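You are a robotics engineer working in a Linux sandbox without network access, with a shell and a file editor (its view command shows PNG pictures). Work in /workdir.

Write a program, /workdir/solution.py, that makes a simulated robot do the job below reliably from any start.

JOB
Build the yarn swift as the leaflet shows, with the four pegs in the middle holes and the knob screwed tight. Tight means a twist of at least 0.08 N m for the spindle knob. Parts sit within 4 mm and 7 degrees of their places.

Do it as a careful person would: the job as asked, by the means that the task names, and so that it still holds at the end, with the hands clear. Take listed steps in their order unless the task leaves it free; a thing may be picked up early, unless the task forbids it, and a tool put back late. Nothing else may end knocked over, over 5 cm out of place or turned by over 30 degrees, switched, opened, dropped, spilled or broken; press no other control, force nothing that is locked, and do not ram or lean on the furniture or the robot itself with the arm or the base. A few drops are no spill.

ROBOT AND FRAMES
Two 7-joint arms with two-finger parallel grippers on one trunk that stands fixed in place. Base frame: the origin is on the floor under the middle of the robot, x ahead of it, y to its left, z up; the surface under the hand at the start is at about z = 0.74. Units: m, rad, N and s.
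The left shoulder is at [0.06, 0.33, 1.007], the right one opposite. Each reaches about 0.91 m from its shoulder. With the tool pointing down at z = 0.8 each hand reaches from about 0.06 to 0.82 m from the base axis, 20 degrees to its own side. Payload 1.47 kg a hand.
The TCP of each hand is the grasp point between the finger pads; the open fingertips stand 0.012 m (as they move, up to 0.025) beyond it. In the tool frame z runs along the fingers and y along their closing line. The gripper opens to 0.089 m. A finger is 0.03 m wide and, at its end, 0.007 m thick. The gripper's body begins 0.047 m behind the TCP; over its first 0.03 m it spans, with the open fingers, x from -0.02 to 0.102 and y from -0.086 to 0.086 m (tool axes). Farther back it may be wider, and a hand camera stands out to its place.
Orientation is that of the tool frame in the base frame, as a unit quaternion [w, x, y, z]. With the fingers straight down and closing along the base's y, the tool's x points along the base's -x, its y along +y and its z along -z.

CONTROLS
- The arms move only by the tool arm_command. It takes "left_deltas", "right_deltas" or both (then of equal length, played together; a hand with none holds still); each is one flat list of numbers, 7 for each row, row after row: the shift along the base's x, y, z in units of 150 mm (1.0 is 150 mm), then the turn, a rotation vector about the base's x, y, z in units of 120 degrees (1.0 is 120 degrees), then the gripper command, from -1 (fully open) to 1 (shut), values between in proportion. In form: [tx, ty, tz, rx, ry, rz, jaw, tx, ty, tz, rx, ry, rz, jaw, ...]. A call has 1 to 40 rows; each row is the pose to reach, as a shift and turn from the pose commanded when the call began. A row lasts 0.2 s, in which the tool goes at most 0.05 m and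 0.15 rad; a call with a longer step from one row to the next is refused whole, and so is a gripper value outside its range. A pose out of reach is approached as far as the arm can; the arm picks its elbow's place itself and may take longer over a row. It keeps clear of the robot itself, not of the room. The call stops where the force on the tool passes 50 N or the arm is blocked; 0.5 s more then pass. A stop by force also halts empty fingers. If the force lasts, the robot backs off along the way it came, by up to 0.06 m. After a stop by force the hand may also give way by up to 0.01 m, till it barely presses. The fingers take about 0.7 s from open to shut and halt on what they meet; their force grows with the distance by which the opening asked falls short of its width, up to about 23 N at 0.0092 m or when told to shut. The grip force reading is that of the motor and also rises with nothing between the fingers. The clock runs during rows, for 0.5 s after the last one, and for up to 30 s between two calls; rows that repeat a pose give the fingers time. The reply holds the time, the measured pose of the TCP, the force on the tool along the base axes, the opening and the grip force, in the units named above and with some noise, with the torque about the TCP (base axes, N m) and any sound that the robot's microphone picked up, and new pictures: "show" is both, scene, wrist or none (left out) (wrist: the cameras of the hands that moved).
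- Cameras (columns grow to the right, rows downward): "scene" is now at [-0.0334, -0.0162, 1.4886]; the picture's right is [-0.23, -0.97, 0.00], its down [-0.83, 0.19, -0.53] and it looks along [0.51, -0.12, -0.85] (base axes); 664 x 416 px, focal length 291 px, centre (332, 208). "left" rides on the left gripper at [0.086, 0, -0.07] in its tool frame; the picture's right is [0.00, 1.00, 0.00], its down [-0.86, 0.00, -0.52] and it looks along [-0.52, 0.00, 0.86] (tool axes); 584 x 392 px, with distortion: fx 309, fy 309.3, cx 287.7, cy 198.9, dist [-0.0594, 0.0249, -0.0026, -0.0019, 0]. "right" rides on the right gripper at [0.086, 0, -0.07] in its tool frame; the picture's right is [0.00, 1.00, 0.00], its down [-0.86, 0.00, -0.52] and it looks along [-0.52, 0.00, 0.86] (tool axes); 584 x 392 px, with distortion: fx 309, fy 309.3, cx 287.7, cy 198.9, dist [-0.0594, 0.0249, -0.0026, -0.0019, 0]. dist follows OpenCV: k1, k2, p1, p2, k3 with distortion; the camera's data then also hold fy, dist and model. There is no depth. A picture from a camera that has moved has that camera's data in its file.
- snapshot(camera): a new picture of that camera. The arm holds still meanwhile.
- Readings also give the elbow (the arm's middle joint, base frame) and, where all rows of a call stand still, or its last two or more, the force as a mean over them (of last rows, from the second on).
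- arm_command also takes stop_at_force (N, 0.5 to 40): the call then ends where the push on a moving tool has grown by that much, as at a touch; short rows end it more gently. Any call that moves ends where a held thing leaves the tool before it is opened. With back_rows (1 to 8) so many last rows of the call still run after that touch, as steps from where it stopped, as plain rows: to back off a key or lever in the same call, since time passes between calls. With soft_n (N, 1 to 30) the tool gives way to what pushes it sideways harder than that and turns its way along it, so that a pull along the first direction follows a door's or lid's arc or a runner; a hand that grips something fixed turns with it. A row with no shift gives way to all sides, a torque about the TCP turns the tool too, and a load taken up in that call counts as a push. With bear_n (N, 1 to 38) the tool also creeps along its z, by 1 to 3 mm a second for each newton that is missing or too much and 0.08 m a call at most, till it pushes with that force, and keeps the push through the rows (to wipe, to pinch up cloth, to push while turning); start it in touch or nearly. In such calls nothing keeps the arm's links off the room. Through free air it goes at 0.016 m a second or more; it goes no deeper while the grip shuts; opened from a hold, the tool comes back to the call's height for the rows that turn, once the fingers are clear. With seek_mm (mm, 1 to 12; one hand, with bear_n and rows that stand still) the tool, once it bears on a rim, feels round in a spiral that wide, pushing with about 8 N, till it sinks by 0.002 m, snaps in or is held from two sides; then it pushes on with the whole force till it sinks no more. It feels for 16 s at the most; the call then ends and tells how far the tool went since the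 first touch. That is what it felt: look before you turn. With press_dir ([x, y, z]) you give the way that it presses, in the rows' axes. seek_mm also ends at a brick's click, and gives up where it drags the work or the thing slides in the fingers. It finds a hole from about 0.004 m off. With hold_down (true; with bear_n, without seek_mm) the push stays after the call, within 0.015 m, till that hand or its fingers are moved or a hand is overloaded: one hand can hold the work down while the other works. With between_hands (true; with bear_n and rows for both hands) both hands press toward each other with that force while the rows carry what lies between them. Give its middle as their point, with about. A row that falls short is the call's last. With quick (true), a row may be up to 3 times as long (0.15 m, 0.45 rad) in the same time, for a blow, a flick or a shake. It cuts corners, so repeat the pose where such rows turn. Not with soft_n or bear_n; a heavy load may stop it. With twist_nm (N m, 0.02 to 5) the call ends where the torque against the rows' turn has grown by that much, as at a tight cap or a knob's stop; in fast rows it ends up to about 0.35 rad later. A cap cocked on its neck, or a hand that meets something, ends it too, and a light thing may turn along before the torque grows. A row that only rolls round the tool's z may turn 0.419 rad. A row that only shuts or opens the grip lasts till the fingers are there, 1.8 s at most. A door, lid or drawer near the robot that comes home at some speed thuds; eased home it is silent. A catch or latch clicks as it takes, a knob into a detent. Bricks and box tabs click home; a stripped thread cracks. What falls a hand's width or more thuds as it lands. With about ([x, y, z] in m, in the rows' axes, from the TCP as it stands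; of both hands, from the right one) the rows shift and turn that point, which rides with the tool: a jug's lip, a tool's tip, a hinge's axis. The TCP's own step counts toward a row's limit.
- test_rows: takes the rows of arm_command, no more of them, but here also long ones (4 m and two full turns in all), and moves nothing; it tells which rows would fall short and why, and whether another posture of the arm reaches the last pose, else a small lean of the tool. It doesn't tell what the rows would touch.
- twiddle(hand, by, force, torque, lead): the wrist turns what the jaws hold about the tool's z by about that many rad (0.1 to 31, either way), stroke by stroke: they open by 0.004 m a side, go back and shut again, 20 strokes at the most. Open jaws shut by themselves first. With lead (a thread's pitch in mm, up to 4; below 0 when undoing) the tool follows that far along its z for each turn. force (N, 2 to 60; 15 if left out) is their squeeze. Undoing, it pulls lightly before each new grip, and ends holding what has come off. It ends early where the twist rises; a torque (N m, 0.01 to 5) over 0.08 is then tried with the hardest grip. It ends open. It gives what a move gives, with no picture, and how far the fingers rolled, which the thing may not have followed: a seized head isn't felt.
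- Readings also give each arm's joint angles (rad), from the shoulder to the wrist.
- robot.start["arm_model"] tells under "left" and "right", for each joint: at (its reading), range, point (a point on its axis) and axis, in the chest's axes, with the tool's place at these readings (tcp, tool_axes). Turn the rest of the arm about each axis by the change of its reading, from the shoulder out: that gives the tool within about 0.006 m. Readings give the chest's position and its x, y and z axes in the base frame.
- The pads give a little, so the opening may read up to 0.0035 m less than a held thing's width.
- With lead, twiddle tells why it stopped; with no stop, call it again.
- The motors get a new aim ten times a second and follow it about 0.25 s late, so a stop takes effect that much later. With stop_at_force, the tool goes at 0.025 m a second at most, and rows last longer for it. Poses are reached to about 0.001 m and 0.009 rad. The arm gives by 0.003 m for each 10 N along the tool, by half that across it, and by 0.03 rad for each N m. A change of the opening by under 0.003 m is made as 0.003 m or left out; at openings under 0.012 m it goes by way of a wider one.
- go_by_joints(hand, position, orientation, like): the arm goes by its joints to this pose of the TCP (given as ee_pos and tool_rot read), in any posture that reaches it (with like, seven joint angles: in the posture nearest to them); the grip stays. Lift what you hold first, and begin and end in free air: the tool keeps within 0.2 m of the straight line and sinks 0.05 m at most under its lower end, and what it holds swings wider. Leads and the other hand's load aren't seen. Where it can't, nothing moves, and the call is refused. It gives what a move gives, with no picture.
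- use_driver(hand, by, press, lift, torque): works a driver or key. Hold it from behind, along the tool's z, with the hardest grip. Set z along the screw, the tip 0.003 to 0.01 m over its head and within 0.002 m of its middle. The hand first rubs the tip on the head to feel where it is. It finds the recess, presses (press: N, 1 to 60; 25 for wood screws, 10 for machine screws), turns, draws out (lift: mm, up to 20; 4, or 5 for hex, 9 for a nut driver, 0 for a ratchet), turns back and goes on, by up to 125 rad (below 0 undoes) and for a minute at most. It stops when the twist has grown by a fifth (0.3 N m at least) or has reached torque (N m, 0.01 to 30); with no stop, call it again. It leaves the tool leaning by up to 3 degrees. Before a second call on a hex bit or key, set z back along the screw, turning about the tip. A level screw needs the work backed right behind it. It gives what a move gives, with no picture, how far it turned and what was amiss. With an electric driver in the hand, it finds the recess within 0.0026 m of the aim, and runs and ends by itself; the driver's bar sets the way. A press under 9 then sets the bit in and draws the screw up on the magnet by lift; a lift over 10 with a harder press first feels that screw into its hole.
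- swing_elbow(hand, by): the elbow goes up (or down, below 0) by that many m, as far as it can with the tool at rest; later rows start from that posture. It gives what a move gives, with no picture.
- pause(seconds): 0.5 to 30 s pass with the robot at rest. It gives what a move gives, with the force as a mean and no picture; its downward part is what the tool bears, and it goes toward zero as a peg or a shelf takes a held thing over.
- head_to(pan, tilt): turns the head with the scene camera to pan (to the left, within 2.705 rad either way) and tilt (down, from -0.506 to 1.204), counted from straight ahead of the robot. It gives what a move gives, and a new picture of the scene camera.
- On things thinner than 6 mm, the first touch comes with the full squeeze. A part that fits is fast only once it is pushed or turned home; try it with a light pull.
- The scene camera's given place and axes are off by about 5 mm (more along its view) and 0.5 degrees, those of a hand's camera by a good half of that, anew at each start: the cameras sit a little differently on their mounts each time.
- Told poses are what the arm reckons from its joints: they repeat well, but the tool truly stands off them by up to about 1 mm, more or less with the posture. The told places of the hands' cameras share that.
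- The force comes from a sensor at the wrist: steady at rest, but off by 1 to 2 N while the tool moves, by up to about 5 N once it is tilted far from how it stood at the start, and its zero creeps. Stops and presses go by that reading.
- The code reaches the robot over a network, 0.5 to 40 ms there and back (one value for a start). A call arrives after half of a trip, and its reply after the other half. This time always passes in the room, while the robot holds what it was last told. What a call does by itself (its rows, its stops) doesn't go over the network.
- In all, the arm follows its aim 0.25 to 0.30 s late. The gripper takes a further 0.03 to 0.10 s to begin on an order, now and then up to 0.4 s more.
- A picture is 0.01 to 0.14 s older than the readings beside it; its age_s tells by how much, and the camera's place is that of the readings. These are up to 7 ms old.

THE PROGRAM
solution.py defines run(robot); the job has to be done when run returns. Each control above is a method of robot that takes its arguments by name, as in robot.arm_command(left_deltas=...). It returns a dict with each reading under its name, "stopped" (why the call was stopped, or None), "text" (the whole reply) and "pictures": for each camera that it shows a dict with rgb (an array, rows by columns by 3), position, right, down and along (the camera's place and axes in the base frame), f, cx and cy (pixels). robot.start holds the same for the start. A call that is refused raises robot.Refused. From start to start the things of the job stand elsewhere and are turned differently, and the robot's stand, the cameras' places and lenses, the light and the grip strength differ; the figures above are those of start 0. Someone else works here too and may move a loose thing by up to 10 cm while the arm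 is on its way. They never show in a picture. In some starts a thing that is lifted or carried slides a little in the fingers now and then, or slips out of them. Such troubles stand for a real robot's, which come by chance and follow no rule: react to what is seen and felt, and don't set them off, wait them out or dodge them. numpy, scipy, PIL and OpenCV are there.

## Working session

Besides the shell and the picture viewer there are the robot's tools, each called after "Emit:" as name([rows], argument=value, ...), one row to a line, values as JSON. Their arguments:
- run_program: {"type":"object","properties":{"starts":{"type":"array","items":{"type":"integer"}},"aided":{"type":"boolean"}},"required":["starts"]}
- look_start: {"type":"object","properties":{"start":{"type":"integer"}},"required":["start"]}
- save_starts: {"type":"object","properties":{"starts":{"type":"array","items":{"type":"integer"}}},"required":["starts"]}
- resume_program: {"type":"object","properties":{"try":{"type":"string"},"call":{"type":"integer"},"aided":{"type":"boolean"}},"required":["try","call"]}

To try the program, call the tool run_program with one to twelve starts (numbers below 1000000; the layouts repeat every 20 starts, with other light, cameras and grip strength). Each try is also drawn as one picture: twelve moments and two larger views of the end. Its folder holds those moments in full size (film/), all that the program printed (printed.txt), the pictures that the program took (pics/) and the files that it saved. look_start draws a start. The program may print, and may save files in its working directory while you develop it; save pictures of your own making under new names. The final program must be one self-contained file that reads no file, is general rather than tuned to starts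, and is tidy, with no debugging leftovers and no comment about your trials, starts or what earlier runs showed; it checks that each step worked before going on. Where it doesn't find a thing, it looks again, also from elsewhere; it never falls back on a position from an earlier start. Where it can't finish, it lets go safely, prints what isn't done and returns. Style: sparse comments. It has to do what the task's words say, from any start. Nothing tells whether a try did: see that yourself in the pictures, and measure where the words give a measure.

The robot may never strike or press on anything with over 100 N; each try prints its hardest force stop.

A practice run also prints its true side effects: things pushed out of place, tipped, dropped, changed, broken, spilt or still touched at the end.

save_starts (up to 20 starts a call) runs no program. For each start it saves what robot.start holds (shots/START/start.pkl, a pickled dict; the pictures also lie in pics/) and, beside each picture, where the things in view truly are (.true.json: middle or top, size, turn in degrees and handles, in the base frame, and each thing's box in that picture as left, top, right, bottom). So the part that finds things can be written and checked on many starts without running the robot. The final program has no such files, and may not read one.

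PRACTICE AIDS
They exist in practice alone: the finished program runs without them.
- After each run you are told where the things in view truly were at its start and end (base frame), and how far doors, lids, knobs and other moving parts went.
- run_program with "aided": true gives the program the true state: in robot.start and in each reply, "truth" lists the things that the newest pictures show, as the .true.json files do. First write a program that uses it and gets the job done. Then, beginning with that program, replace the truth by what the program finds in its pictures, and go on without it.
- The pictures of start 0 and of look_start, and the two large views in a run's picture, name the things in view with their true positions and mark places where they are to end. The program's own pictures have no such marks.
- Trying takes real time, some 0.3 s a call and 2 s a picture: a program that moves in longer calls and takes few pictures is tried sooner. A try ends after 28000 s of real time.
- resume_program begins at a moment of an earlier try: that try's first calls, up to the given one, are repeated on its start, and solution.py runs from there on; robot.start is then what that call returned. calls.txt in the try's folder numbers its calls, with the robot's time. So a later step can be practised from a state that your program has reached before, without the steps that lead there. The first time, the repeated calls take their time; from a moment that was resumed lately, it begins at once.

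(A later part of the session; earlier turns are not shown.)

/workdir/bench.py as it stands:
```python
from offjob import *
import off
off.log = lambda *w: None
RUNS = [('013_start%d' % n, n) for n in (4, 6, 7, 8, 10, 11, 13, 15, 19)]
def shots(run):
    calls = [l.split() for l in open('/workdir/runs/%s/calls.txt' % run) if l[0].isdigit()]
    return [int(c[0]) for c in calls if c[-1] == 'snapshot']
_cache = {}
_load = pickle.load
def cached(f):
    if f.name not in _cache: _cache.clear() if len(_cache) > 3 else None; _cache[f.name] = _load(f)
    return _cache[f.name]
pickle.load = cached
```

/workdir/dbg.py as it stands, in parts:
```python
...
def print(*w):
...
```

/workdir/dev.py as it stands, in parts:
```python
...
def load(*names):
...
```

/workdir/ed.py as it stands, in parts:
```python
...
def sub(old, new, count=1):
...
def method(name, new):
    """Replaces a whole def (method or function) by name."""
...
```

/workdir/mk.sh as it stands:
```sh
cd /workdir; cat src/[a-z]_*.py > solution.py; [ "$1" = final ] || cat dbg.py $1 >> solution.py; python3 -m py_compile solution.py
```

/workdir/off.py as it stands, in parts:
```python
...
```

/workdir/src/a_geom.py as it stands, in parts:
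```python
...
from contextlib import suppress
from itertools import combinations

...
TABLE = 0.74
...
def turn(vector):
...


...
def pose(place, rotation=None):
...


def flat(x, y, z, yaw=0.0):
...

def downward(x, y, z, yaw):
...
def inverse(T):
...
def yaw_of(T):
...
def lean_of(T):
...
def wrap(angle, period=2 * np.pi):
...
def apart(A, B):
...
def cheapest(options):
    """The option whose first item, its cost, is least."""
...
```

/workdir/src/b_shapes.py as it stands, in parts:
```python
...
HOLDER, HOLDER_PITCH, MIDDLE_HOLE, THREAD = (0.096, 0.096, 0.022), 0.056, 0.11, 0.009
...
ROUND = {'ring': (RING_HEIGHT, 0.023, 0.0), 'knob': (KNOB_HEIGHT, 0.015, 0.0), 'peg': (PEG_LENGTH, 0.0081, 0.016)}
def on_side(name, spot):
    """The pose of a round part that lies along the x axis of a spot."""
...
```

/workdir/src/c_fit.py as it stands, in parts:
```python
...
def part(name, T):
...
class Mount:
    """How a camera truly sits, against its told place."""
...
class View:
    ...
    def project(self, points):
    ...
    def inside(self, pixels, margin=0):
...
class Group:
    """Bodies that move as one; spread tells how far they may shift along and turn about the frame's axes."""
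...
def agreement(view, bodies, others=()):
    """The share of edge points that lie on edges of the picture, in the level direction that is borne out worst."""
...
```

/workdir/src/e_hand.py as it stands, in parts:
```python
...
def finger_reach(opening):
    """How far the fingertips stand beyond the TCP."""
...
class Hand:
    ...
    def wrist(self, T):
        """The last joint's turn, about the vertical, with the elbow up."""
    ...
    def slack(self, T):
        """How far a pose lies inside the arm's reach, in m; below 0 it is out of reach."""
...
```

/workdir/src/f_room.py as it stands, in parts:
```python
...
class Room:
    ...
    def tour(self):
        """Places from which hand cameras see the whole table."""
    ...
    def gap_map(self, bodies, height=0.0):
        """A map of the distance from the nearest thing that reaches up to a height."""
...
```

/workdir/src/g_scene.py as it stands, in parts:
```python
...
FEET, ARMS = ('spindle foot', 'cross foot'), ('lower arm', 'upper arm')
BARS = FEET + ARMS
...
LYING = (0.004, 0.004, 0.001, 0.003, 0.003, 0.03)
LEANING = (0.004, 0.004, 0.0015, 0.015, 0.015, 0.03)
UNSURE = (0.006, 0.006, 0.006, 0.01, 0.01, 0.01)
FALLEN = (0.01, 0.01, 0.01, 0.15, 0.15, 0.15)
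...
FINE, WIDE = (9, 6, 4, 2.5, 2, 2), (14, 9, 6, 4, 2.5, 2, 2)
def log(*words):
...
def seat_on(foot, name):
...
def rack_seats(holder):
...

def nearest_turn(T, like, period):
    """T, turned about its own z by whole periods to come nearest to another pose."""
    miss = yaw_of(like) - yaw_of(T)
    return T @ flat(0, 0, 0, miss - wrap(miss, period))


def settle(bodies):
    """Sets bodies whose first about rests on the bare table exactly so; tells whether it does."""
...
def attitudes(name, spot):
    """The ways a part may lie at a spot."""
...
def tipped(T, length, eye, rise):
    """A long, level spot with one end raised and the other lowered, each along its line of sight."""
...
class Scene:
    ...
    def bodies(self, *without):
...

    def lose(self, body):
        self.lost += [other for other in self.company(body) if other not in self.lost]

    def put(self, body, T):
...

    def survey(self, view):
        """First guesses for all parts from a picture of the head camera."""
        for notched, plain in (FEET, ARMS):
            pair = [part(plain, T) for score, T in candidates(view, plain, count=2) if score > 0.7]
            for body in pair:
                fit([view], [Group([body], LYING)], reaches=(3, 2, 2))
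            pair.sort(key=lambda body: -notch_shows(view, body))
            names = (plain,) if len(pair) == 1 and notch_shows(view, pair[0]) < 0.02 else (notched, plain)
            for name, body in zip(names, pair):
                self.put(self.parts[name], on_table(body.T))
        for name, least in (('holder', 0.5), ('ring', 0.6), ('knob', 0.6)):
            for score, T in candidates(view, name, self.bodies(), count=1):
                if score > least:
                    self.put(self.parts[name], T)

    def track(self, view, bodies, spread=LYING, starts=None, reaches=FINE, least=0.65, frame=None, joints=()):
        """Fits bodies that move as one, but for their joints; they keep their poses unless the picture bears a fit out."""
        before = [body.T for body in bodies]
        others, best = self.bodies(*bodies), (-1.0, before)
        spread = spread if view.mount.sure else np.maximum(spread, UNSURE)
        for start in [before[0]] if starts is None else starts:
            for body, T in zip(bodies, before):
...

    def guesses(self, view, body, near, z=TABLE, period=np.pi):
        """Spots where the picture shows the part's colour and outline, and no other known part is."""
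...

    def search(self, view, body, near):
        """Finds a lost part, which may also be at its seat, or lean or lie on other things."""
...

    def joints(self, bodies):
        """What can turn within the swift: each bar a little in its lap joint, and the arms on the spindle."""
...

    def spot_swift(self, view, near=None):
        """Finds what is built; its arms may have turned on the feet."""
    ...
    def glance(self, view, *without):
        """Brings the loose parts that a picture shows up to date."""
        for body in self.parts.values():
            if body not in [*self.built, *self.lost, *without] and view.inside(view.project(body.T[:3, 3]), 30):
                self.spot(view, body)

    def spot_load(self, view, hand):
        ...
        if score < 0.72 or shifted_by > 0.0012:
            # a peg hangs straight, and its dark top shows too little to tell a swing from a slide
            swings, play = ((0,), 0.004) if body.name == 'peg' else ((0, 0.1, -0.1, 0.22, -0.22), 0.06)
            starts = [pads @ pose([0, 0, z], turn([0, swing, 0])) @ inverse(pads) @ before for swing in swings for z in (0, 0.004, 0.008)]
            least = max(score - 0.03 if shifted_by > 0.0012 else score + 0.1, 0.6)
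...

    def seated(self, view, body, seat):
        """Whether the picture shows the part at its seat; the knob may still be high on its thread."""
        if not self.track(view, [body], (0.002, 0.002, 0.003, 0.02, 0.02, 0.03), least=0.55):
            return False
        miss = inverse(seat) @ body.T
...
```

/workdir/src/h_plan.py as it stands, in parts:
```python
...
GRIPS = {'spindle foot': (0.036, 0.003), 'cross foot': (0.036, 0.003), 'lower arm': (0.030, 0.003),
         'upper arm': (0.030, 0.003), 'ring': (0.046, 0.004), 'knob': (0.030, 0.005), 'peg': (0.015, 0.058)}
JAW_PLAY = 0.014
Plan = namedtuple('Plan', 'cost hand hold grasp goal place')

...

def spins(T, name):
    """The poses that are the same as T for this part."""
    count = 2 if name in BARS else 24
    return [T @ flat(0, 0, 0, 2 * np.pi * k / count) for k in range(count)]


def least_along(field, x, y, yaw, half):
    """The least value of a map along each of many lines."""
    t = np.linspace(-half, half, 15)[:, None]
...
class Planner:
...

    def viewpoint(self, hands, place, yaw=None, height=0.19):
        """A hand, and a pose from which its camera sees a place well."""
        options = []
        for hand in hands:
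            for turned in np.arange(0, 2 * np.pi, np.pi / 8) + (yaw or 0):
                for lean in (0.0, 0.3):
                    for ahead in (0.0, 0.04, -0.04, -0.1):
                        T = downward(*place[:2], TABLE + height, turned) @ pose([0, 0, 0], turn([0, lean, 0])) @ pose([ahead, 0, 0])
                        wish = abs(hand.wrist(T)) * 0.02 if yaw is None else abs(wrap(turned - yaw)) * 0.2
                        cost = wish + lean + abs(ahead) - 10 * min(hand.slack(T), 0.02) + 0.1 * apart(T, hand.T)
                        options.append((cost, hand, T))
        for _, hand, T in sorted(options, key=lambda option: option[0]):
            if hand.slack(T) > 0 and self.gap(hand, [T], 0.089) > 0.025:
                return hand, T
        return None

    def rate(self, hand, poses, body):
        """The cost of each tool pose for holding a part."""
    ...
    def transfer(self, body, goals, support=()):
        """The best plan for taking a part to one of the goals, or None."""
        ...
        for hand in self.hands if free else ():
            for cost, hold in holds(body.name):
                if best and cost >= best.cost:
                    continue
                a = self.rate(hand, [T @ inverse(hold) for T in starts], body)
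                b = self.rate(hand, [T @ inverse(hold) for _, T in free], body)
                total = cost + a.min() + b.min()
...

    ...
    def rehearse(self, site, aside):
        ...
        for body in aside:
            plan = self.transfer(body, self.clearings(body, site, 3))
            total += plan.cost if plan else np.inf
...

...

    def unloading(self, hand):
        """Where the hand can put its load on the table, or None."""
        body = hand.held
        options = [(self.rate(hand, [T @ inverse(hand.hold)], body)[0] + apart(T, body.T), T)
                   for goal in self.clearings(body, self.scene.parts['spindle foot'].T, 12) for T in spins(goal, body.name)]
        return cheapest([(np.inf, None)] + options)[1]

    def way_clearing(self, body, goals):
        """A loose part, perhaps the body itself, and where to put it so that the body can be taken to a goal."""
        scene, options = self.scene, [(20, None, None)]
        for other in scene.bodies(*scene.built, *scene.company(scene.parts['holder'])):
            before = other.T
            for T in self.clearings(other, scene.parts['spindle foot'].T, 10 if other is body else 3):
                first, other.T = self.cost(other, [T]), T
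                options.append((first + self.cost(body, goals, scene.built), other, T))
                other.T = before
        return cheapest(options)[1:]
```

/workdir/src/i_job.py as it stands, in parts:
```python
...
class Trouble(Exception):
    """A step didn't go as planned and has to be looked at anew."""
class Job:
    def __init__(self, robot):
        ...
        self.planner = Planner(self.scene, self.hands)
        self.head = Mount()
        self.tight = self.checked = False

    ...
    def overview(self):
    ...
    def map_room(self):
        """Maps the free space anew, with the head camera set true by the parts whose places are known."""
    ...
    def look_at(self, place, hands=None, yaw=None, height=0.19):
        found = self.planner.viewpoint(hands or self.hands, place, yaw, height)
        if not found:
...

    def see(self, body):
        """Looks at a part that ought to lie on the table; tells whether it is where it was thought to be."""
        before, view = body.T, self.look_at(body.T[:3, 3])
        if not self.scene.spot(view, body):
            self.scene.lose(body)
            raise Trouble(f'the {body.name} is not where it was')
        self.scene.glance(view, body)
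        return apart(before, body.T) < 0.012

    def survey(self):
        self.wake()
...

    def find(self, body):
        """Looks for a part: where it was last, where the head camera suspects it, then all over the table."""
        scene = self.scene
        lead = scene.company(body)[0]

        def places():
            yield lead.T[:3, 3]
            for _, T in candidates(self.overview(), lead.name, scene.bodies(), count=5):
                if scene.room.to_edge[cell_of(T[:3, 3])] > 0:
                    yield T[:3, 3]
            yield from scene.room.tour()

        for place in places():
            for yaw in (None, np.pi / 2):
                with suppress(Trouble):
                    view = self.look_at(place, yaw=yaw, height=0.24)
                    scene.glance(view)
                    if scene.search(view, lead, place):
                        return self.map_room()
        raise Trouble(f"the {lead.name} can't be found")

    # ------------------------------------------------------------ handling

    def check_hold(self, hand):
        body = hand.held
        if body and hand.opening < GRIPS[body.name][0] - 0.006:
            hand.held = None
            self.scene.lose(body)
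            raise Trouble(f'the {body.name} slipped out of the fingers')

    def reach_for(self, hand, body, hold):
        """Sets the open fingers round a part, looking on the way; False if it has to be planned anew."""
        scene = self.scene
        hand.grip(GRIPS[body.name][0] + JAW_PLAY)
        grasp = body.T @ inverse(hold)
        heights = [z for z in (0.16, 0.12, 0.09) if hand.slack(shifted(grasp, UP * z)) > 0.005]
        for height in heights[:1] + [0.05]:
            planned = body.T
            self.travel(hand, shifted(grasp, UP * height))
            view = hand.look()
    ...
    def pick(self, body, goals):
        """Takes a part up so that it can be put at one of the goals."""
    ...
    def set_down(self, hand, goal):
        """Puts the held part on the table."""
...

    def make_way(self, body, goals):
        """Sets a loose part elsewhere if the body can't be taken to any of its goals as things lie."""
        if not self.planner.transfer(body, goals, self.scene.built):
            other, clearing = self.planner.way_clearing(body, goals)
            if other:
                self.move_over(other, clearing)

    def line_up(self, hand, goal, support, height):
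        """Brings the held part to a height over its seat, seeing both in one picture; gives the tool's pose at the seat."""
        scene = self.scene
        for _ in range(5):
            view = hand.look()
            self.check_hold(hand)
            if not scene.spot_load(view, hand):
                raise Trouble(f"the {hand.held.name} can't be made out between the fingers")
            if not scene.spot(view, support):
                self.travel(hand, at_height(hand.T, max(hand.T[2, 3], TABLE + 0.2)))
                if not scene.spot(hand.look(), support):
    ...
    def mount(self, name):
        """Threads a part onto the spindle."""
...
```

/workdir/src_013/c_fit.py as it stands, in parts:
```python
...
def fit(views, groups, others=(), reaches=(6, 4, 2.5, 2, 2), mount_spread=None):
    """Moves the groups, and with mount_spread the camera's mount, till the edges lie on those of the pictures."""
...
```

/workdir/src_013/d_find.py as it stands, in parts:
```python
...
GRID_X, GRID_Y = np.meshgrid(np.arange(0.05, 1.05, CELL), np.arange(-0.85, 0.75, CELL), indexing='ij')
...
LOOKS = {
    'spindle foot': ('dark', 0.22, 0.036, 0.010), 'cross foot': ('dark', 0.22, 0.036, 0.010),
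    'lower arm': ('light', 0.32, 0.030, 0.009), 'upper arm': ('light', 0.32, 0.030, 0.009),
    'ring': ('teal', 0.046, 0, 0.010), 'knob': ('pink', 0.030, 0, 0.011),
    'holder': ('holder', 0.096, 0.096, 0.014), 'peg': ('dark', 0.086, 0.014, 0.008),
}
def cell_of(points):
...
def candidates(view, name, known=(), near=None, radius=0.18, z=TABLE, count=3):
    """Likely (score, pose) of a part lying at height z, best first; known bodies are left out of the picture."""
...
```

```bash
cd /workdir && sed -n 261,500p src/i_*.py; cat dbg.py; cat t17.py offjob.py
```

```text
        name = hand.held.name
        self.travel(hand, shifted(goal() @ inverse(hand.hold), UP * (height + 0.025)))
        # the camera tells least well how far ahead a peg's tip is, so later tries feel that way
        for nudge in (0, 0, 0.003, -0.003) if name == 'peg' else (0, 0, 0):
            target = self.line_up(hand, goal, support, height)
            target = shifted(target, flat(0, 0, 0, yaw_of(target))[:3, 0] * nudge)
            for k in range(2 if name == 'peg' else 3):
                if k:
                    hand.circle(at_height(target, hand.T[2, 3]))
                hand.move(at_height(target, hand.T[2, 3]), shifted(target, -UP * (0.001 if name == 'peg' else 0.003)),
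                          step=0.0015, rest=0, stop_at_force=3)
                self.check_hold(hand)
                left = hand.T[2, 3] - target[2, 3]
                log('lowered', left * 1000, hand.force, bool(hand.reply['stopped']))
                if left < 0.002 + THREAD * (name == 'knob'):
                    return
            height = height if name == 'peg' else left + 0.004
            hand.move(shifted(hand.T, UP * (height - left)), step=0.003)
        raise Trouble(f"the {name} doesn't go home")

    def confirm(self, hand, body, goal):
        """Looks whether a part that was let go sits where it belongs, and counts it as built."""
        scene = self.scene
        for turned in (0.0, 1.2):
            view = self.look_at(body.T[:3, 3], [hand], yaw_of(hand.T) + turned, 0.21 if body.name == 'peg' else 0.18)
            before = goal()
            if scene.spot_swift(view):
                body.T = goal() @ inverse(before) @ body.T
                if scene.seated(view, body, goal()):
                    if body.name not in BARS:
                        body.T = at_height(goal(), body.T[2, 3]) if body.name == 'knob' else goal()
                    scene.built.append(body)
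                    scene.glance(view)
                    return
        scene.lose(body)
        raise Trouble(f"the {body.name} doesn't sit right")

    # ------------------------------------------------------------ the steps

    def lay_foot(self):
        foot = self.scene.parts['spindle foot']
        for body, goal in self.planner.preparations():
            self.move_over(body, goal)
        if self.see(foot):
            self.scene.built.append(foot)

    def mount(self, name):
        """Threads a part onto the spindle."""
        scene, body = self.scene, self.scene.parts[name]
        self.make_way(body, [scene.seat(name)])
        plan = self.pick(body, [scene.seat(name)])
        hand, spin = plan.hand, inverse(scene.seat(name)) @ plan.place
        height = SPINDLE + 0.004 - SEATS[name][0] - {'cross foot': FOOT[2] / 2, 'upper arm': ARM[2] / 2}.get(name, 0)
        self.lower(hand, lambda: scene.seat(name) @ spin, scene.built[0], height)
        if name == 'knob':
            self.stroke(hand)
        self.release(hand)
        self.confirm(hand, body, lambda: scene.seat(name) @ spin)

    def stroke(self, hand):
        """Turns the knob as far as the wrist goes; the push keeps the feet from turning along. Tells whether it got stiff."""
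        return hand.roll(max(hand.wrist(hand.T) + STROKE, 0.3), bear_n=PRESS, twist_nm=0.07)

    def tighten(self, hand, zero):
        """Turns on in small steps and gives the highest twist that the knob bore."""
        best = 0.0
        for k in range(10):
            hand.roll(0.05, 0.025, bear_n=PRESS + 3 * (k > 5), hold_down=True)
            best = max(best, hand.twist() - zero)
            log('twist', best, hand.force, hand.T[:3, 3] * 1000)
            if best > 1.55 * TIGHT or k > 2 and best < 0.5 * TIGHT:
                break
        return best

    def screw(self):
        scene, knob = self.scene, self.scene.parts['knob']
        hold = holds('knob')[0][1]

        def grasp(hand, wrist):
            place = at_height(scene.seat('knob'), knob.T[2, 3])
            return flat(*place[:3, 3], hand.bearing(place) + np.pi + wrist) @ inverse(hold)

        hand = min(self.hands, key=lambda hand: self.planner.rate(hand, [grasp(hand, w) for w in np.linspace(-STROKE, STROKE, 9)], knob).max()
                   + apart(hand.T, knob.T))
        hand.grip(GRIPS['knob'][0] + JAW_PLAY)
        self.travel(hand, shifted(grasp(hand, STROKE), UP * 0.04))
        for _ in range(22):
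            view = hand.look()
            if not scene.spot_swift(view):
                scene.lose(knob)
                raise Trouble('the swift is not where it was')
            if not scene.track(view, [knob], (0.0004, 0.0004, 0.001, 0.001, 0.001, 0), least=0.5):
                scene.built.remove(knob)
                scene.lose(knob)
                raise Trouble('the knob is not on the spindle')
            target = grasp(hand, STROKE)
            log('knob', (knob.T[:3, 3] - scene.seat('knob')[:3, 3]) * 1000, np.degrees(yaw_of(scene.built[0].T)), apart(target, hand.T) * 1000)
            if apart(target, hand.T) > 0.006:
                self.travel(hand, shifted(target, UP * 0.04))
                continue
            if hand.move(at_height(target, hand.T[2, 3]), target, step=0.004, stop_at_force=4):
                raise Trouble('the fingers met something at the knob')
            zero = hand.twist()
            hand.grip(0)
            twist = self.tighten(hand, zero) if self.stroke(hand) else 0.0
            knob.T = at_height(knob.T, max(knob.T[2, 3] - PITCH * STROKE / np.pi, scene.seat('knob')[2, 3]))
            hand.jaw = -0.05
            hand.move(shifted(hand.T, UP * 0.006), rest=2)
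            if twist > 1.2 * TIGHT:
                self.release(hand)
                scene.built.remove(knob)
                self.confirm(hand, knob, lambda: scene.seat('knob'))
                if knob.T[2, 3] > scene.seat('knob')[2, 3] + 0.003:
                    raise Trouble('the knob is stiff before it is home')
                self.tight = True
                return
            hand.move(shifted(grasp(hand, STROKE), UP * 0.002))
        raise Trouble("the knob doesn't get tight")

    def plant(self):
        """Sets one more peg into a middle hole."""
        scene = self.scene
        vacant = scene.vacant()
        peg = min((peg for peg in scene.pegs if peg not in scene.built), key=lambda peg: (peg in scene.racked, peg.T[0, 3]))
        self.make_way(peg, scene.seats(peg))
        plan = self.pick(peg, scene.seats(peg))
        hand, hole = plan.hand, vacant[plan.goal]
        spin = inverse(scene.holes()[hole]) @ plan.place
        self.lower(hand, lambda: scene.holes()[hole] @ spin, scene.built[0], TENON + 0.017)
        self.release(hand)
        self.confirm(hand, peg, lambda: scene.holes()[hole] @ spin)

    def square_arms(self, miss):
        """Turns the arms on the spindle, to stand over the feet."""
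        scene = self.scene
        options = []
        for arm in (scene.parts[name] for name in ARMS):
            for yaw in (0, np.pi):
                hold = inverse(flat(0, 0, 0, yaw) @ downward(0.062, 0, 0.003, 0) @ pose([0, 0, -finger_reach(ARM[1])]))
                poses = [arm.T @ flat(0, 0, 0, -a) @ inverse(hold) for a in (0, miss)]
                options += [(self.planner.rate(hand, poses, arm).max() + apart(hand.T, arm.T), hand, arm, hold) for hand in self.hands]
        cost, hand, arm, hold = cheapest(options)
        if np.isinf(cost) or not self.reach_for(hand, arm, hold):
            raise Trouble("can't get at the arms")
        hand.grip(0)
        hold, start = inverse(hand.T) @ arm.T, arm.T
        count = int(abs(miss) / 0.03) + 1
        hand.follow([start @ flat(0, 0, 0, -miss * k / count) @ inverse(hold) for k in range(1, count + 1)], stop_at_force=8)
        carry([body for body in scene.built if body.name in (*ARMS, 'peg')], hand.T @ hold @ inverse(start))
        self.release(hand)

    def inspect(self):
        """Looks the whole swift over from two sides; whatever is amiss becomes a step to do again."""
        scene = self.scene
        centre = scene.built[0].T
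        doubtful = [body for body in scene.built if body.name in ('peg', 'knob')]
        for k in range(3):
            view = self.look_at(centre[:3, 3], yaw=yaw_of(nearest_turn(centre, flat(0, 0, 0, np.pi), np.pi / 2)) + (0.3, -1.2, 1.2)[k], height=0.24)
            if not scene.spot_swift(view):
                scene.lose(scene.built[0])
                raise Trouble('the swift is not where it was')
            for body in list(doubtful):
                seat = body.T
                if scene.seated(view, body, seat):
                    doubtful.remove(body)
                body.T = seat
            if k and not doubtful:
                break
        for body in doubtful:
            scene.built.remove(body)
            scene.lose(body)
            self.tight &= body.name != 'knob'
        miss = np.mean([wrap(yaw_of(scene.parts[arm].T) - yaw_of(scene.parts[foot].T), np.pi) for arm, foot in zip(ARMS, FEET)])
        log('inspect', len(doubtful), np.degrees(miss))
        if abs(miss) > 0.05:
            self.square_arms(miss)
        else:
            self.checked = not doubtful

    def steps(self):
        """What is left to do, in order, as (words, action)."""
        scene = self.scene
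        if not scene.room:
            yield 'look over the table', self.survey
        for hand in self.hands:
            if not hand.mount.sure:
                yield f'check the {hand.side} camera', lambda: self.calibrate(hand)
        for body in scene.lost:
            yield f'find the {body.name}', lambda: self.find(body)
        if not self.head.sure:
            yield 'map the free space', self.map_room
        if not scene.built:
            yield 'lay the spindle foot', self.lay_foot
        for name in list(SEATS)[1:]:
            if scene.parts[name] not in scene.built:
                yield f'put the {name} on', lambda: self.mount(name)
        if not self.tight:
            yield 'screw the knob tight', self.screw
        for peg in scene.pegs:
            if peg not in scene.built:
                yield 'set a peg', self.plant
        if not self.checked:
            yield 'check the swift', self.inspect

    def let_go(self):
        """Puts down whatever is held and takes the fingers clear."""
        for hand in self.hands:
            if hand.held and (clearing := self.planner.unloading(hand)) is not None:
                with suppress(Trouble):
                    self.set_down(hand, clearing)
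            if hand.held:
                hand.move(at_height(hand.T, TABLE + 0.02), step=0.003, rest=0, stop_at_force=3)
                self.scene.lose(hand.held)
            if hand.T[2, 3] < TABLE + 0.15 or hand.jaw == 1:
                self.release(hand)

    def attempt(self, words, action):
        log('step', words)
        try:
            action()
        except Exception as trouble:
            log('trouble', trouble)
            print(f'{words}: {trouble}')
            return False
        return True

    def build(self):
        tries = Counter()
        while (step := next(self.steps(), None)) and max(tries.values(), default=0) < 8:
            tries[step[0], len(self.scene.built)] += 1
            if not self.attempt(*step):
                self.attempt('let go', self.let_go)
        for hand in self.hands:
            self.attempt(f'take the {hand.side} hand away', lambda: self.park(hand))
        left = dict.fromkeys(words for words, _ in self.steps())
        print('Not done: ' + '; '.join(left) if left else 'The yarn swift is built.')


def run(robot):
    Job(robot).build()


import pickle as _pk, os as _os, time as _time, builtins as _bi, traceback as _tb
np.set_printoptions(precision=2, suppress=True, linewidth=220)
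_n = [0]
_clock = [0.0, 0]
_job = [None]
_logf = open('log.txt', 'w')
def _out(*w):
    _bi.print(*w, file=_logf, flush=True)
def print(*w):
    _out('#%d PRINT' % _clock[1], *w); _bi.print('#%d' % _clock[1], *w)
def _draw(view, bodies, others, k=2):
    im = cv2.resize(view.rgb[..., ::-1], None, fx=k, fy=k, interpolation=cv2.INTER_CUBIC)
    for b in bodies:
        p, px, n = view.edges(b, list(bodies) + list(others))
        if len(p) == 0: continue
        o, c = view.search(px, n, 2.5)
        for q, oo, cc in zip(px, o, c):
            cv2.circle(im, tuple(np.round(((q + 0.5) * k - 0.5) * 16).astype(int)), 18, (0, 255, 0) if abs(oo) < 0.6 and cc > 6 else (0, 255, 255) if abs(oo) < 1.2 and cc > 6 else (0, 0, 255), -1, cv2.LINE_AA, 4)
    return im
def _state(job):
    sc = job.scene; all_ = [*sc.parts.values(), *sc.pegs]
    ix = lambda l: [all_.index(b) for b in l]
    return dict(head=(job.head.T, job.head.sure), T=[b.T for b in all_], built=ix(sc.built), racked=ix(sc.racked), lost=ix(sc.lost),
                room={k: (np.float16(v) if isinstance(v, np.ndarray) and v.ndim == 2 else v) for k, v in vars(sc.room).items()} if sc.room else None,
                job={k: v for k, v in vars(job).items() if isinstance(v, (bool, int, float, np.bool_))},
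                hands=[dict(mount=h.mount.T, calibrated=h.mount.sure, taken=h.taken, missed=list(h.missed), jaw=h.jaw, hold=h.hold, T=h.T, opening=h.opening, held=all_.index(h.held) if h.held else None) for h in job.hands])
def _restore(job, st):
    sc = job.scene; all_ = [*sc.parts.values(), *sc.pegs]
    for b, T in zip(all_, st['T']): b.T = T
    sc.built, sc.racked, sc.lost = ([all_[i] for i in st[k]] for k in ('built', 'racked', 'lost'))
    if st['room']:
        sc.room = Room.__new__(Room); vars(sc.room).update({k: (np.float32(v) if isinstance(v, np.ndarray) else v) for k, v in st['room'].items()})
    vars(job).update(st['job']); job.head.T, job.head.sure = st.get('head', (np.eye(4), False))
    for h, d in zip(job.hands, st['hands']):
        h.mount.T, h.mount.sure, h.jaw, h.hold, h.taken = d['mount'], d['calibrated'], d['jaw'], d['hold'], d.get('taken')
        h.held = None if d['held'] is None else all_[d['held']]
_states = {}
_rooms = {}
def _checkpoint():
    st = _state(_job[0]); key = id(_job[0].scene.room)
    if st['room']: st['room'] = _rooms.setdefault(key, (st['room'], _job[0].scene.room))[0]
    _states[_clock[1]] = st
def log(*w):
    if w[0] == 'track':
        _, view, bodies, others, (score, Ts) = w
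        for b, T in zip(bodies, Ts): b.T = T
        _n[0] += 1
        _out('   [%d] track %s%s %.2f' % (_n[0], bodies[0].name, '+%d' % (len(bodies) - 1) if len(bodies) > 1 else '', score), bodies[0].T[:3, 3].round(4) * 1000, '%.1f' % np.degrees(yaw_of(bodies[0].T)))
        if score < 0.7 and not (len(bodies) == 1 and bodies[0] in _job[0].scene.built and bodies[0].name in BARS):
            cv2.imwrite('t%03d.jpg' % _n[0], _draw(view, bodies, others), [cv2.IMWRITE_JPEG_QUALITY, 80])
        return
    if w[0] == 'trouble':
        if not isinstance(w[1], Trouble): _out(_tb.format_exc())
        return
    if w[0] == 'step': _checkpoint()
    _out('#%d %.0fs' % (_clock[1], _clock[0]), *[round(float(x), 3) if isinstance(x, (float, np.floating)) else x for x in w])
class _Proxy:
    def __init__(s, r): s.__dict__['r'] = r
    def __getattr__(s, k):
        f = getattr(s.r, k)
        if k in ('start', 'Refused'): return f
        def g(**kw):
            out = f(**kw); _clock[1] += 1; _clock[0] = out.get('clock', _clock[0])
            extra = [l for l in out['text'].split('\n') if not l.startswith(('left', 'right', 'chest', 'head', 'clock', 'taken'))]
            extra = [l for l in extra if 'changed by as much' not in l and 'torque grew' not in l]
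            if extra: _out('   !!', _clock[1], k, extra)
            if k == 'snapshot': _checkpoint()
            return out
        return g
_RESUME = None
def run(robot):
    t0 = _time.time()
    job = _job[0] = Job(_Proxy(robot))
    try:
        if _RESUME:
            _restore(job, _pk.load(open('/workdir/runs/%s/states.pkl' % _RESUME[0], 'rb'))[_RESUME[1]]); _clock[1] = _RESUME[1]
            for h in job.hands: h.note(robot.start)
            if '_resumed' in globals(): _resumed(job)
        job.build()
    finally:
        _pk.dump(_states, open('states.pkl', 'wb'))
        _out('wall %.0f s, cpu %.0f s' % (_time.time() - t0, _time.process_time()))
from bench import *
import offjob, time
off.log = offjob._log
run='015_start19'; cs=[c for c in shots(run) if c>373][:4]; ims=[]
for c in cs[:2]:
    job=load_job(run,c,19); sc=job.scene; body=sc.lost[0]; v=view_of(job,run,c); t=time.time()
    print(sc.search([v],body,np.array([0.55,-0.2,0.74])), body.middle, body.T[:3,2], time.time()-t)
    p=v.project(body.middle).astype(int); im=draw(v,[body],sc.bodies(body),3); ims.append(im[max(0,p[1]*3-250):p[1]*3+250,p[0]*3-300:p[0]*3+300])
cv2.imwrite('v/a.png',np.hstack([cv2.resize(i,(600,500)) for i in ims]))
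t=time.time(); p=job.planner.transfer(body,sc.seats(body),sc.built); print(p and (p.cost,p.hand.side,p.grasp,p.goal,p.place@inverse(p.hold)),time.time()-t)
t=time.time(); print(job.planner.way_clearing(body,sc.seats(body)),time.time()-t)
from off import *
import pickle
class _R:
    class Refused(Exception): pass
    def __init__(s, n): s.start = pickle.load(open('/workdir/shots/%d/start.pkl' % n, 'rb'))
def load_job(run, call, n):
    job = Job(_R(n))
    st = pickle.load(open('/workdir/runs/%s/states.pkl' % run, 'rb'))[call]
    sc = job.scene; all_ = [*sc.parts.values(), *sc.pegs]
    for b, T in zip(all_, st['T']): b.T = T
    sc.built, sc.racked, sc.lost = ([all_[i] for i in st[k]] for k in ('built', 'racked', 'lost'))
    if st['room']:
        sc.room = Room.__new__(Room); vars(sc.room).update({k: (np.float32(v) if isinstance(v, np.ndarray) else v) for k, v in st['room'].items()})
    vars(job).update(st['job']); job.head.T, job.head.sure = st.get('head', (np.eye(4), False))
    for h, d in zip(job.hands, st['hands']):
        h.taken = d.get('taken'); h.mount.T, h.mount.sure, h.jaw, h.hold, h.T, h.opening = d['mount'], d['calibrated'], d['jaw'], d['hold'], d['T'], d['opening']
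        h.held = None if d['held'] is None else all_[d['held']]
    return job
def pic_path(run, call):
    calls = [l.split() for l in open('/workdir/runs/%s/calls.txt' % run) if l[0].isdigit()]
    shots = [int(c[0]) for c in calls if c[-1] in ('snapshot', 'head_to')]
    files = sorted((f for f in glob.glob('/workdir/runs/%s/pics/*.png' % run) if not os.path.basename(f).startswith('000')), key=lambda f: int(os.path.basename(f).split('_')[0]))
    return files[len(files) - len(shots) + shots.index(call)][:-4]
def view_of(job, run, call):
    p = pic_path(run, call)
    if p.endswith('scene'): return pic(p, job.head)
    h = job.hands[p.endswith('right')]
    return pic(p, h.mount, [Body(fingers_at(h.opening), h.T)])
import off as _off
def _log(*w):
    if w[0] == 'track':
        _, view, bodies, others, (score, Ts) = w
        print('   track %s+%d %.2f' % (bodies[0].name, len(bodies) - 1, score), Ts[0][:3, 3] * 1000, '%.1f' % np.degrees(yaw_of(Ts[0])))
    else: print(*w)
_off.log = _log
```

```bash
cd /workdir && cat > e1.py <<'EOF'
from ed import *
import re
# ---- scene
s = open('src/g_scene.py').read()
a = s.index('    def search(self, view, body, near):'); b = s.index('    def joints(self, bodies):')
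s = s[:a] + '''    def seek(self, views, body, near):
        """Finds a lost part, which may also be at a seat, lie on its side, or lean on other things."""
        view, last = views[-1], body.T
        if not self.is_loose(body) or not view.mount.sure:
            return self.spot(view, body, near)
        homes = [(seat, self.built) for seat in self.seats(body)] + [(seat, self.racked) for seat in self.rack_room(body)]
        score = self.track(view, [body], SEATED, [seat for seat, _ in homes], least=0.7)
        starts = [T for spot in self.guesses(view, body, near) for T in attitudes(body.name, spot)]
        score = self.track(view, [body], LYING[:5] + (0.15,), starts, WIDE, max(score + 0.05, 0.65)) or score
        if score < 0.85 or len(views) > 1:
            starts = [last] + [seat for seat, _ in homes]
            for height in (0.01, 0.025, 0.05) if score < 0.85 else ():
                for spot in self.guesses(view, body, near, TABLE + height):
                    for rise in (0, height, -height) if body.name in (*BARS, 'peg') else (0,):
                        starts += attitudes(body.name, tipped(spot, LOOKS[body.name][1], view.T[:3, 3], rise))
            score = self.track(view, [body], FALLEN, starts, WIDE, max(score + 0.05, 0.7)) or score
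        if score and len(views) > 1:
            fit(views, [Group([body], FALLEN)], self.bodies(body), FINE)
            score = min(agreement(view, [body], self.bodies(body)) for view in views)
            log('both views', score, body.T[:3, 3] * 1000, body.T[:3, 2])
        if score < 0.5:
            body.T = last
            return False
        settle([body])
        self.put(body, body.T)
        for seat, company in homes if len(views) > 1 else ():
            if at_seat(body, seat):
                company.append(body)
        return True

''' + s[b:]
a = s.index('    def seated(self')
s = s[:a] + '''    def seated(self, view, body, seat):
        """Whether the picture shows the part at its seat."""
        return self.track(view, [body], SEATED, least=0.55) and at_seat(body, seat)
'''
open('src/g_scene.py', 'w').write(s)
sub('''def nearest_turn(T, like, period):''', '''def at_seat(body, seat):
    """The knob counts while it is still high on its thread."""
    miss = inverse(seat) @ body.T
    log('seated', body.name, miss[:3, 3] * 1000, np.degrees(lean_of(miss)), np.degrees(wrap(yaw_of(miss), np.pi)))
    askew = miss[2, 2] < np.cos(0.09) or body.name in BARS and abs(wrap(yaw_of(miss), np.pi)) > 0.09
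    return np.hypot(*miss[:2, 3]) < 0.003 and -0.004 < miss[2, 3] < 0.003 + THREAD * (body.name == 'knob') and not askew


def nearest_turn(T, like, period):''')
sub('''UNSURE = (''', '''SEATED = (0.002, 0.002, 0.003, 0.02, 0.02, 0.03)
UNSURE = (''')
sub('self.bodies(*bodies), (-1.0, before)', 'self.bodies(*bodies), (0.0, before)')
sub('''    def lose(self, body):''', '''    def is_loose(self, body):
        return body not in [*self.built, *self.racked, self.parts['holder']]

    def lose(self, body):''')
sub('''    def survey(self, view):
        """First guesses''', '''    def rack_room(self, body):
        """Where a peg that was taken from the holder may have dropped back into it."""
        seats = rack_seats(self.parts['holder'].T) if body.name == 'peg' else []
        return [T for T in seats if all(apart(T, peg.T) > 0.01 for peg in self.racked)]

    def survey(self, view):
        """First guesses''')
sub('''            if body not in [*self.built, *self.lost, *without] and view.inside(view.project(body.T[:3, 3]), 30):
''', '''            if body not in [*self.built, *self.lost, *without] and view.inside(view.project(body.middle), 30):
''')
sub('''            # a peg hangs straight, and its dark top shows too little to tell a swing from a slide
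            swings, play = ((0,), 0.004) if body.name == 'peg' else ((0, 0.1, -0.1, 0.22, -0.22), 0.06)
''', '''            # a peg held from above hangs straight, and its dark top shows too little to tell a swing from a slide
            hanging = body.name == 'peg' and hand.hold[2, 2] < -0.87
            swings, play = ((0,), 0.004) if hanging else ((0, 0.1, -0.1, 0.22, -0.22), 0.06)
''')
# ---- planning
method('holds', '''
def holds(body):
    """Ways to hold a part as it now rests: (cost, the part's pose in the tool frame)."""
    name = body.name
    width, height = GRIPS[name]

    def tool(x, z, yaw=0.0, tilt=0.0):
        return downward(x, 0, z, yaw) @ pose([0, 0, 0], turn([0, tilt, 0])) @ pose([0, 0, -finger_reach(width)])

    if name in BARS:
        return [(cost + 0.5 * (side < 0), inverse(tool(side * x * np.cos(yaw), height, yaw)))
                for x, cost in ((0.039, 0.0), (0.062, 0.8), (0.09, 1.5)) for side in (1, -1) for yaw in (0, np.pi)]
    if body.upright:
        return [(lean * 2, inverse(tool(0, height, tilt=-lean))) for lean in ((0.0, 0.25, 0.5) if name == 'peg' else (0.0,))]
    return [(cost, inverse(tool(x, 0.003 + 0.015 * np.sin(tilt), yaw, tilt)) @ on_side(name, np.eye(4)))
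            for cost, x, tilt in LYING_GRIPS[name] for yaw in (0, np.pi)]
''')
sub('''JAW_PLAY = 0.014
''', '''# for a part on its side: cost, place along it, and tilt of the tool
LYING_GRIPS = {'ring': ((0, 0, 0), (0, 0, 1.0)), 'knob': ((0, 0, 0), (0, 0, 1.0)),
               'peg': ((0, 0.005, 0), (0, 0.017, 1.0), (0.3, 0.017, 0.85), (0.3, 0.033, 0), (0.5, -0.018, 0))}
JAW_PLAY = 0.014
''')
method('spins', '''
def spins(T, name):
    """The poses that are the same as T for this part; of one on its side, only that which keeps the jaws level."""
    if name in ROUND and abs(T[2, 2]) < 0.85:
        return [T @ flat(0, 0, 0, np.arctan2(-T[2, 1], -T[2, 0]))]
    count = 2 if name in BARS else 24
    return [T @ flat(0, 0, 0, 2 * np.pi * k / count) for k in range(count)]
''')
sub('''            for cost, hold in holds(body.name):
                if best and cost >= best.cost:
                    continue
                a = self.rate(hand, [T @ inverse(hold) for T in starts], body)
                b =''', '''            for cost, hold in holds(body):
                a = self.rate(hand, [T @ inverse(hold) for T in starts], body)
                if cost + a.min() >= (best.cost if best else np.inf):
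                    continue
                b =''')
method('viewpoint', '''
    def viewpoint(self, hands, place, yaw=None, height=0.19):
        """A hand, and a pose from which its camera sees a place well."""
        options = []
        for hand, turned, lean, ahead, higher in product(hands, np.arange(16) * np.pi / 8 + (yaw or 0), (0.0, 0.3),
                                                         (0.0, 0.04, -0.04, -0.1), (0.0, 0.035)):
            T = downward(*place[:2], TABLE + height + higher, turned) @ pose([0, 0, 0], turn([0, lean, 0])) @ pose([ahead, 0, 0])
            wish = abs(hand.wrist(T)) * 0.02 if yaw is None else abs(wrap(turned - yaw)) * 0.2
            cost = wish + lean + abs(ahead) + 3 * higher - 10 * min(hand.slack(T), 0.02) + 0.1 * apart(T, hand.T)
            options.append((cost, hand, T))
        for _, hand, T in sorted(options, key=lambda option: option[0]):
            if hand.slack(T) > 0 and self.gap(hand, [T], 0.089) > 0.025:
                return hand, T
        return None
''')
sub('from itertools import combinations', 'from itertools import combinations, product')
sub('self.clearings(body, site, 3))', 'self.clearings(body, 3, site))')
method('clearings', '''
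    def clearings(self, body, count, site=None, lying=False):
        """Poses at so many spots on the open table, near to the part and out of the way of a swift at the site."""
        scene = self.scene
        site = scene.parts['spindle foot'].T if site is None else site
        x, y, yaw = (a.ravel() for a in np.meshgrid(np.arange(0.2, 0.7, 0.02), np.arange(-0.4, 0.5, 0.02), np.arange(0, np.pi, np.pi / 12)))
        swift = [] if body.name == 'spindle foot' else [part(name, seat_on(site, name)) for name in ARMS]
        field = np.minimum(scene.room.gap_map(scene.bodies(body) + swift), scene.room.to_edge + 0.02)
        if body.name == 'peg':
            field = np.minimum(field, np.hypot(GRID_X - site[0, 3], GRID_Y - site[1, 3]) - 0.16)
        _, length, width, _ = LOOKS[body.name]
        gap = least_along(field, x, y, yaw, (length - width) / 2 * (body.name in BARS)) - GRIPS[body.name][0] / 2
        cost = (30 * np.maximum((0.045 if body.upright else 0.09) - gap, 0)
                + np.hypot(x - body.T[0, 3], y - body.T[1, 3]) + np.hypot(x - site[0, 3], y - site[1, 3]))
        cost[(gap < 0.01) | (least_along(scene.room.to_edge, x, y, yaw, length / 2) < (0.06 if lying else 0.01))] = np.inf
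        spots = []
        while len(spots) < count and np.isfinite(cost[k := cost.argmin()]):
            spots.append(flat(x[k], y[k], TABLE, yaw[k]))
            cost[np.hypot(x - x[k], y - y[k]) < 0.04] = np.inf
        return [on_side(body.name, spot @ flat(0, 0, 0, a * np.pi / 4)) for spot in spots for a in range(8)] if lying else spots
''')
method('unloading', '''
    def unloading(self, hand):
        """Where the hand can put its load on the table, or None."""
        body = hand.held
        goals = self.clearings(body, 12) + (self.clearings(body, 6, lying=True) if body.name in ROUND else [])
        options = [(self.rate(hand, [T @ inverse(hand.hold)], body)[0] + apart(T, body.T) + 3 * lean_of(T), T)
                   for goal in goals for T in spins(goal, body.name)]
        return cheapest([(np.inf, None)] + options)[1]
''')
method('way_clearing', '''
    def way_clearing(self, body, goals):
        """A loose part, perhaps the body itself, and where to put it so that the body can be taken to a goal."""
        scene, options = self.scene, [(20, None, None)]
        for other in filter(scene.is_loose, scene.bodies()):
            before = other.T
            for T in self.clearings(other, 6 if other is body else 3, lying=not other.upright):
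                first, other.T = self.cost(other, [T]), T
                if first < cheapest(options)[0]:
                    options.append((first + self.cost(body, goals, scene.built), other, T))
                other.T = before
        return cheapest(options)[1:]
''')
# ---- job
sub('''        self.head = Mount()
''', '''        self.head, self.sought = Mount(), []
''')
method('see', '''
    def see(self, body):
        """Looks at a part that ought to lie on the table; tells whether it is where it was thought to be."""
        before, view = body.T, self.look_at(body.middle)
        if not self.scene.spot(view, body):
            self.scene.lose(body)
            raise Trouble(f'the {body.name} is not where it was')
        self.scene.glance(view, body)
        return apart(before, body.T) < 0.012
''')
method('find', '''
    def find(self, body):
        """Looks for a part: where it was last, where the head camera suspects it, then all over the table."""
        scene = self.scene
        lead = scene.company(body)[0]
        self.sought.append(body)

        def places():
            yield lead.middle
            for _, T in candidates(self.overview(), lead.name, scene.bodies(), count=5):
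                if scene.room.to_edge[cell_of(T[:3, 3])] > 0:
                    yield T[:3, 3]
            yield from scene.room.tour()

        for place in places():
            for yaw in (None, np.pi / 2):
                with suppress(Trouble):
                    if self.examine(lead, place, yaw):
                        self.sought.remove(body)
                        return self.map_room()
        raise Trouble(f"the {lead.name} can't be found")

    def examine(self, body, place, yaw):
        """Looks for a lost part round a place; a loose one has to show from a second side too."""
        scene, views = self.scene, []
        for height in (0.24, 0.19 if body.name in BARS else 0.15):
            views.append(self.look_at(place, yaw=yaw, height=height))
            scene.lose(body)
            scene.glance(views[-1])
            if scene.built and body not in scene.built and views[-1].inside(views[-1].project(scene.built[0].middle)):
                scene.spot_swift(views[-1])
            if not scene.seek(views, body, place):
                return False
            if not scene.is_loose(body) or not views[-1].mount.sure:
                break
            hand = next(hand for hand in self.hands if hand.view is views[-1])
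            place, yaw = body.middle, yaw_of(hand.T) - np.copysign(1.4, hand.wrist(hand.T))
        return True
''')
method('move_over', '''
    def move_over(self, body, goals):
        """Takes a loose part to another place on the table."""
        plan = self.pick(body, goals)
        self.set_down(plan.hand, plan.place)
        self.see(body)
''')
method('make_way', '''
    def make_way(self, body, goals):
        """Sets a loose part elsewhere if the body can't be taken to any of its goals as things lie; tells whether it did."""
        if self.planner.transfer(body, goals, self.scene.built):
            return False
        other, clearing = self.planner.way_clearing(body, goals)
        if not other:
            self.scene.lose(body)
            raise Trouble(f'no way to take the {body.name}')
        self.move_over(other, [clearing])
        return True

    def stand_up(self, body):
        goals = self.planner.clearings(body, 10)
        if not self.make_way(body, goals):
            self.move_over(body, goals)
''')
sub('''            self.move_over(body, goal)
        if self.see''', '''            self.move_over(body, [goal])
        if self.see''')
sub('''        self.make_way(body, [scene.seat(name)])
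''', '''        if not body.upright:
            return self.stand_up(body)
        if self.make_way(body, [scene.seat(name)]):
            return
''')
sub("hold = holds('knob')[0][1]", "hold = holds(knob)[0][1]")
sub('''        peg = min((peg for peg in scene.pegs if peg not in scene.built), key=lambda peg: (peg in scene.racked, peg.T[0, 3]))
        self.make_way(peg, scene.seats(peg))
''', '''        pegs = sorted((peg for peg in scene.pegs if peg not in [*scene.built, *scene.lost]), key=lambda peg: (peg in scene.racked, peg.T[0, 3]))
        peg = next((peg for peg in pegs if self.planner.transfer(peg, scene.seats(peg), scene.built)), pegs[0])
        if self.make_way(peg, scene.seats(peg)):
            return
''')
sub('''        for body in scene.lost:
            yield f'find''', '''        for body in scene.lost:
            if body.name == 'peg' and body in self.sought and scene.is_loose(body) and scene.racked:
                continue
            yield f'find''')
EOF
cp -r src src_pre1 && python3 e1.py && sh mk.sh && sed -i 's/sc.search(\[v\]/sc.seek([v]/' t17.py && cat off.py | head -20 && python3 t17.py
```

```text
import glob, json, sys, os, pickle
for n in sorted(glob.glob('/workdir/src/[a-z]_*.py')): exec(compile(open(n).read(), n, 'exec'))
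np.set_printoptions(precision=3, suppress=True, linewidth=200)
def pic(path, mount=None, fingers=()):
    d = json.load(open(path + '.json')); d['rgb'] = cv2.imread(path + '.png')[..., ::-1].copy()
    return View(d, mount or Mount(), fingers)
def draw(view, bodies, others=(), k=2):
    im = cv2.resize(view.rgb[..., ::-1], None, fx=k, fy=k, interpolation=cv2.INTER_CUBIC)
    for b in bodies:
        p, px, n = view.edges(b, list(bodies) + list(others))
        if len(p) == 0: continue
        o, c = view.search(px, n, 2.5)
        for q, oo, cc in zip(px, o, c):
            cv2.circle(im, tuple(np.round(((q + 0.5) * k - 0.5) * 16).astype(int)), 18, (0, 255, 0) if abs(oo) < 0.6 and cc > 6 else (0, 255, 255) if abs(oo) < 1.2 and cc > 6 else (0, 0, 255), -1, cv2.LINE_AA, 4)
    return im
   track peg+0 0.19 [457.066   0.426 778.853] 151.5
   track peg+0 0.94 [ 591.996 -242.804  747.814] 153.7
True [ 0.552 -0.223  0.747] [-0.897  0.442 -0.016] 0.3228750228881836
   track peg+0 0.16 [ 683.883 -279.63   745.836] 0.0
   track peg+0 0.96 [ 592.341 -242.663  747.772] 153.9
True [ 0.552 -0.223  0.747] [-0.898  0.44  -0.016] 0.35315990447998047
(np.float64(0.10321631882158125), 'right', array([[-0.898,  0.44 , -0.   ,  0.547],
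       [ 0.44 ,  0.898,  0.   , -0.221],
       [ 0.   , -0.   , -1.   ,  0.768],
       [ 0.   ,  0.   ,  0.   ,  1.   ]]), 0, array([[-0.019, -0.476,  0.879,  0.481],
       [ 0.008, -0.879, -0.476, -0.141],
       [ 1.   , -0.002,  0.021,  0.829],
       [ 0.   ,  0.   ,  0.   ,  1.   ]])) 0.12711739540100098
(<off.Body object at 0x7fa69a84c730>, array([[ 0.011,  0.707, -0.707,  0.552],
       [ 0.011, -0.707, -0.707, -0.288],
       [-1.   ,  0.   , -0.016,  0.748],
       [ 0.   ,  0.   ,  0.   ,  1.   ]])) 4.187432527542114
```

View /workdir/v/a.png

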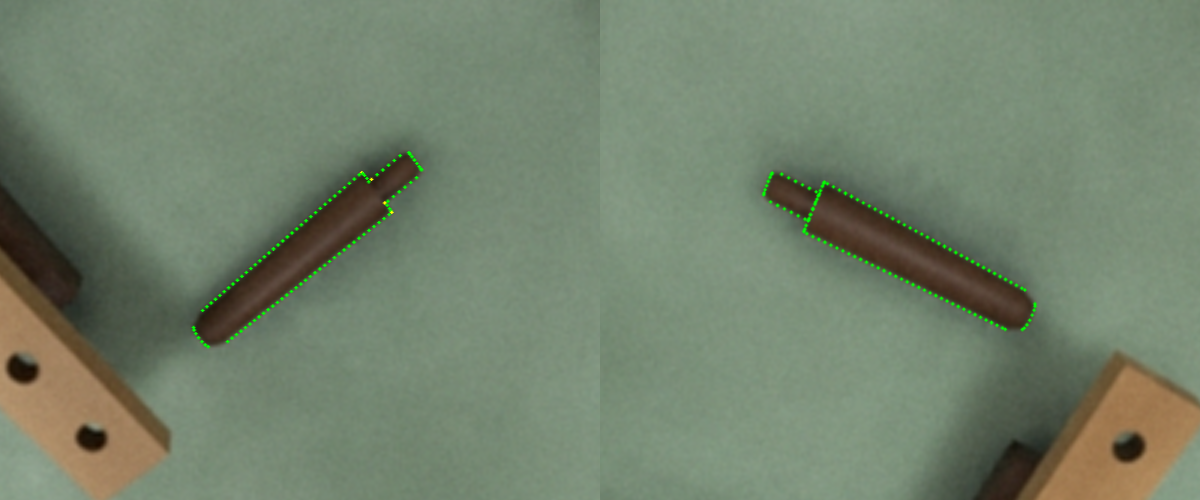

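```bash
cd /workdir && echo "_RESUME=('015_start19', 373)" > x3.py && sh mk.sh x3.py && grep -n "^#3[5-8]" runs/015_start19/log.txt | head -20; python3 -c "
import pickle; print(sorted(k for k in pickle.load(open('runs/015_start19/states.pkl','rb')) if 360<k<385))"
```

```text
52:#36 79s hold cross foot 0.842 [39.58  0.88 26.81] [-0.02 -0.34  0.17] 0.481
54:#36 79s miss [ 0.6  -0.23 25.12] [0.14 0.38 0.34]
56:#38 81s hold cross foot 0.737 [39.38  1.   26.61] [-0.04 -0.32  0.16] 0.402
58:#38 81s miss [-0.29 -0.39 -0.23] [ 0.11 -0.08 -0.2 ]
279:#351 584s hold peg 0.776 [-0.06 -0.08 82.95] [ 1.29 -0.05 -0.  ] 0.031
281:#353 586s hold peg 0.843 [-0.14 -0.36 82.73] [ 1.33 -0.03 -0.  ] 0.095
283:#353 586s miss [ 0.6   1.47 25.99] [-0.02 -0.21  0.33]
286:#355 589s hold peg 0.668 [-0.41 -0.45 82.73] [ 1.28 -0.01  0.  ] 0.136
288:#355 589s miss [ 0.06 -0.38 -0.4 ] [-0.09  0.33 -0.2 ]
289:#357 596s lowered -0.106 [ 0.1 -1.4  0.7] False
292:#361 600s seated peg [-0.57 -0.25 -1.29] 0.338 0.278
294:#361 600s step set a peg
295:#361 600s plan peg 0.003 right [ 0.69 -0.33  0.83] -3.141 0.002
300:#372 613s hold peg 0.775 [-1.05  0.2  83.31] [ 0.98 -0.07  0.  ] 0.085
302:#373 PRINT set a peg: the peg slipped out of the fingers
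303:#373 615s step let go
304:#375 618s step find the peg
[361, 364, 366, 369, 372, 373, 375, 377, 379, 383]
```

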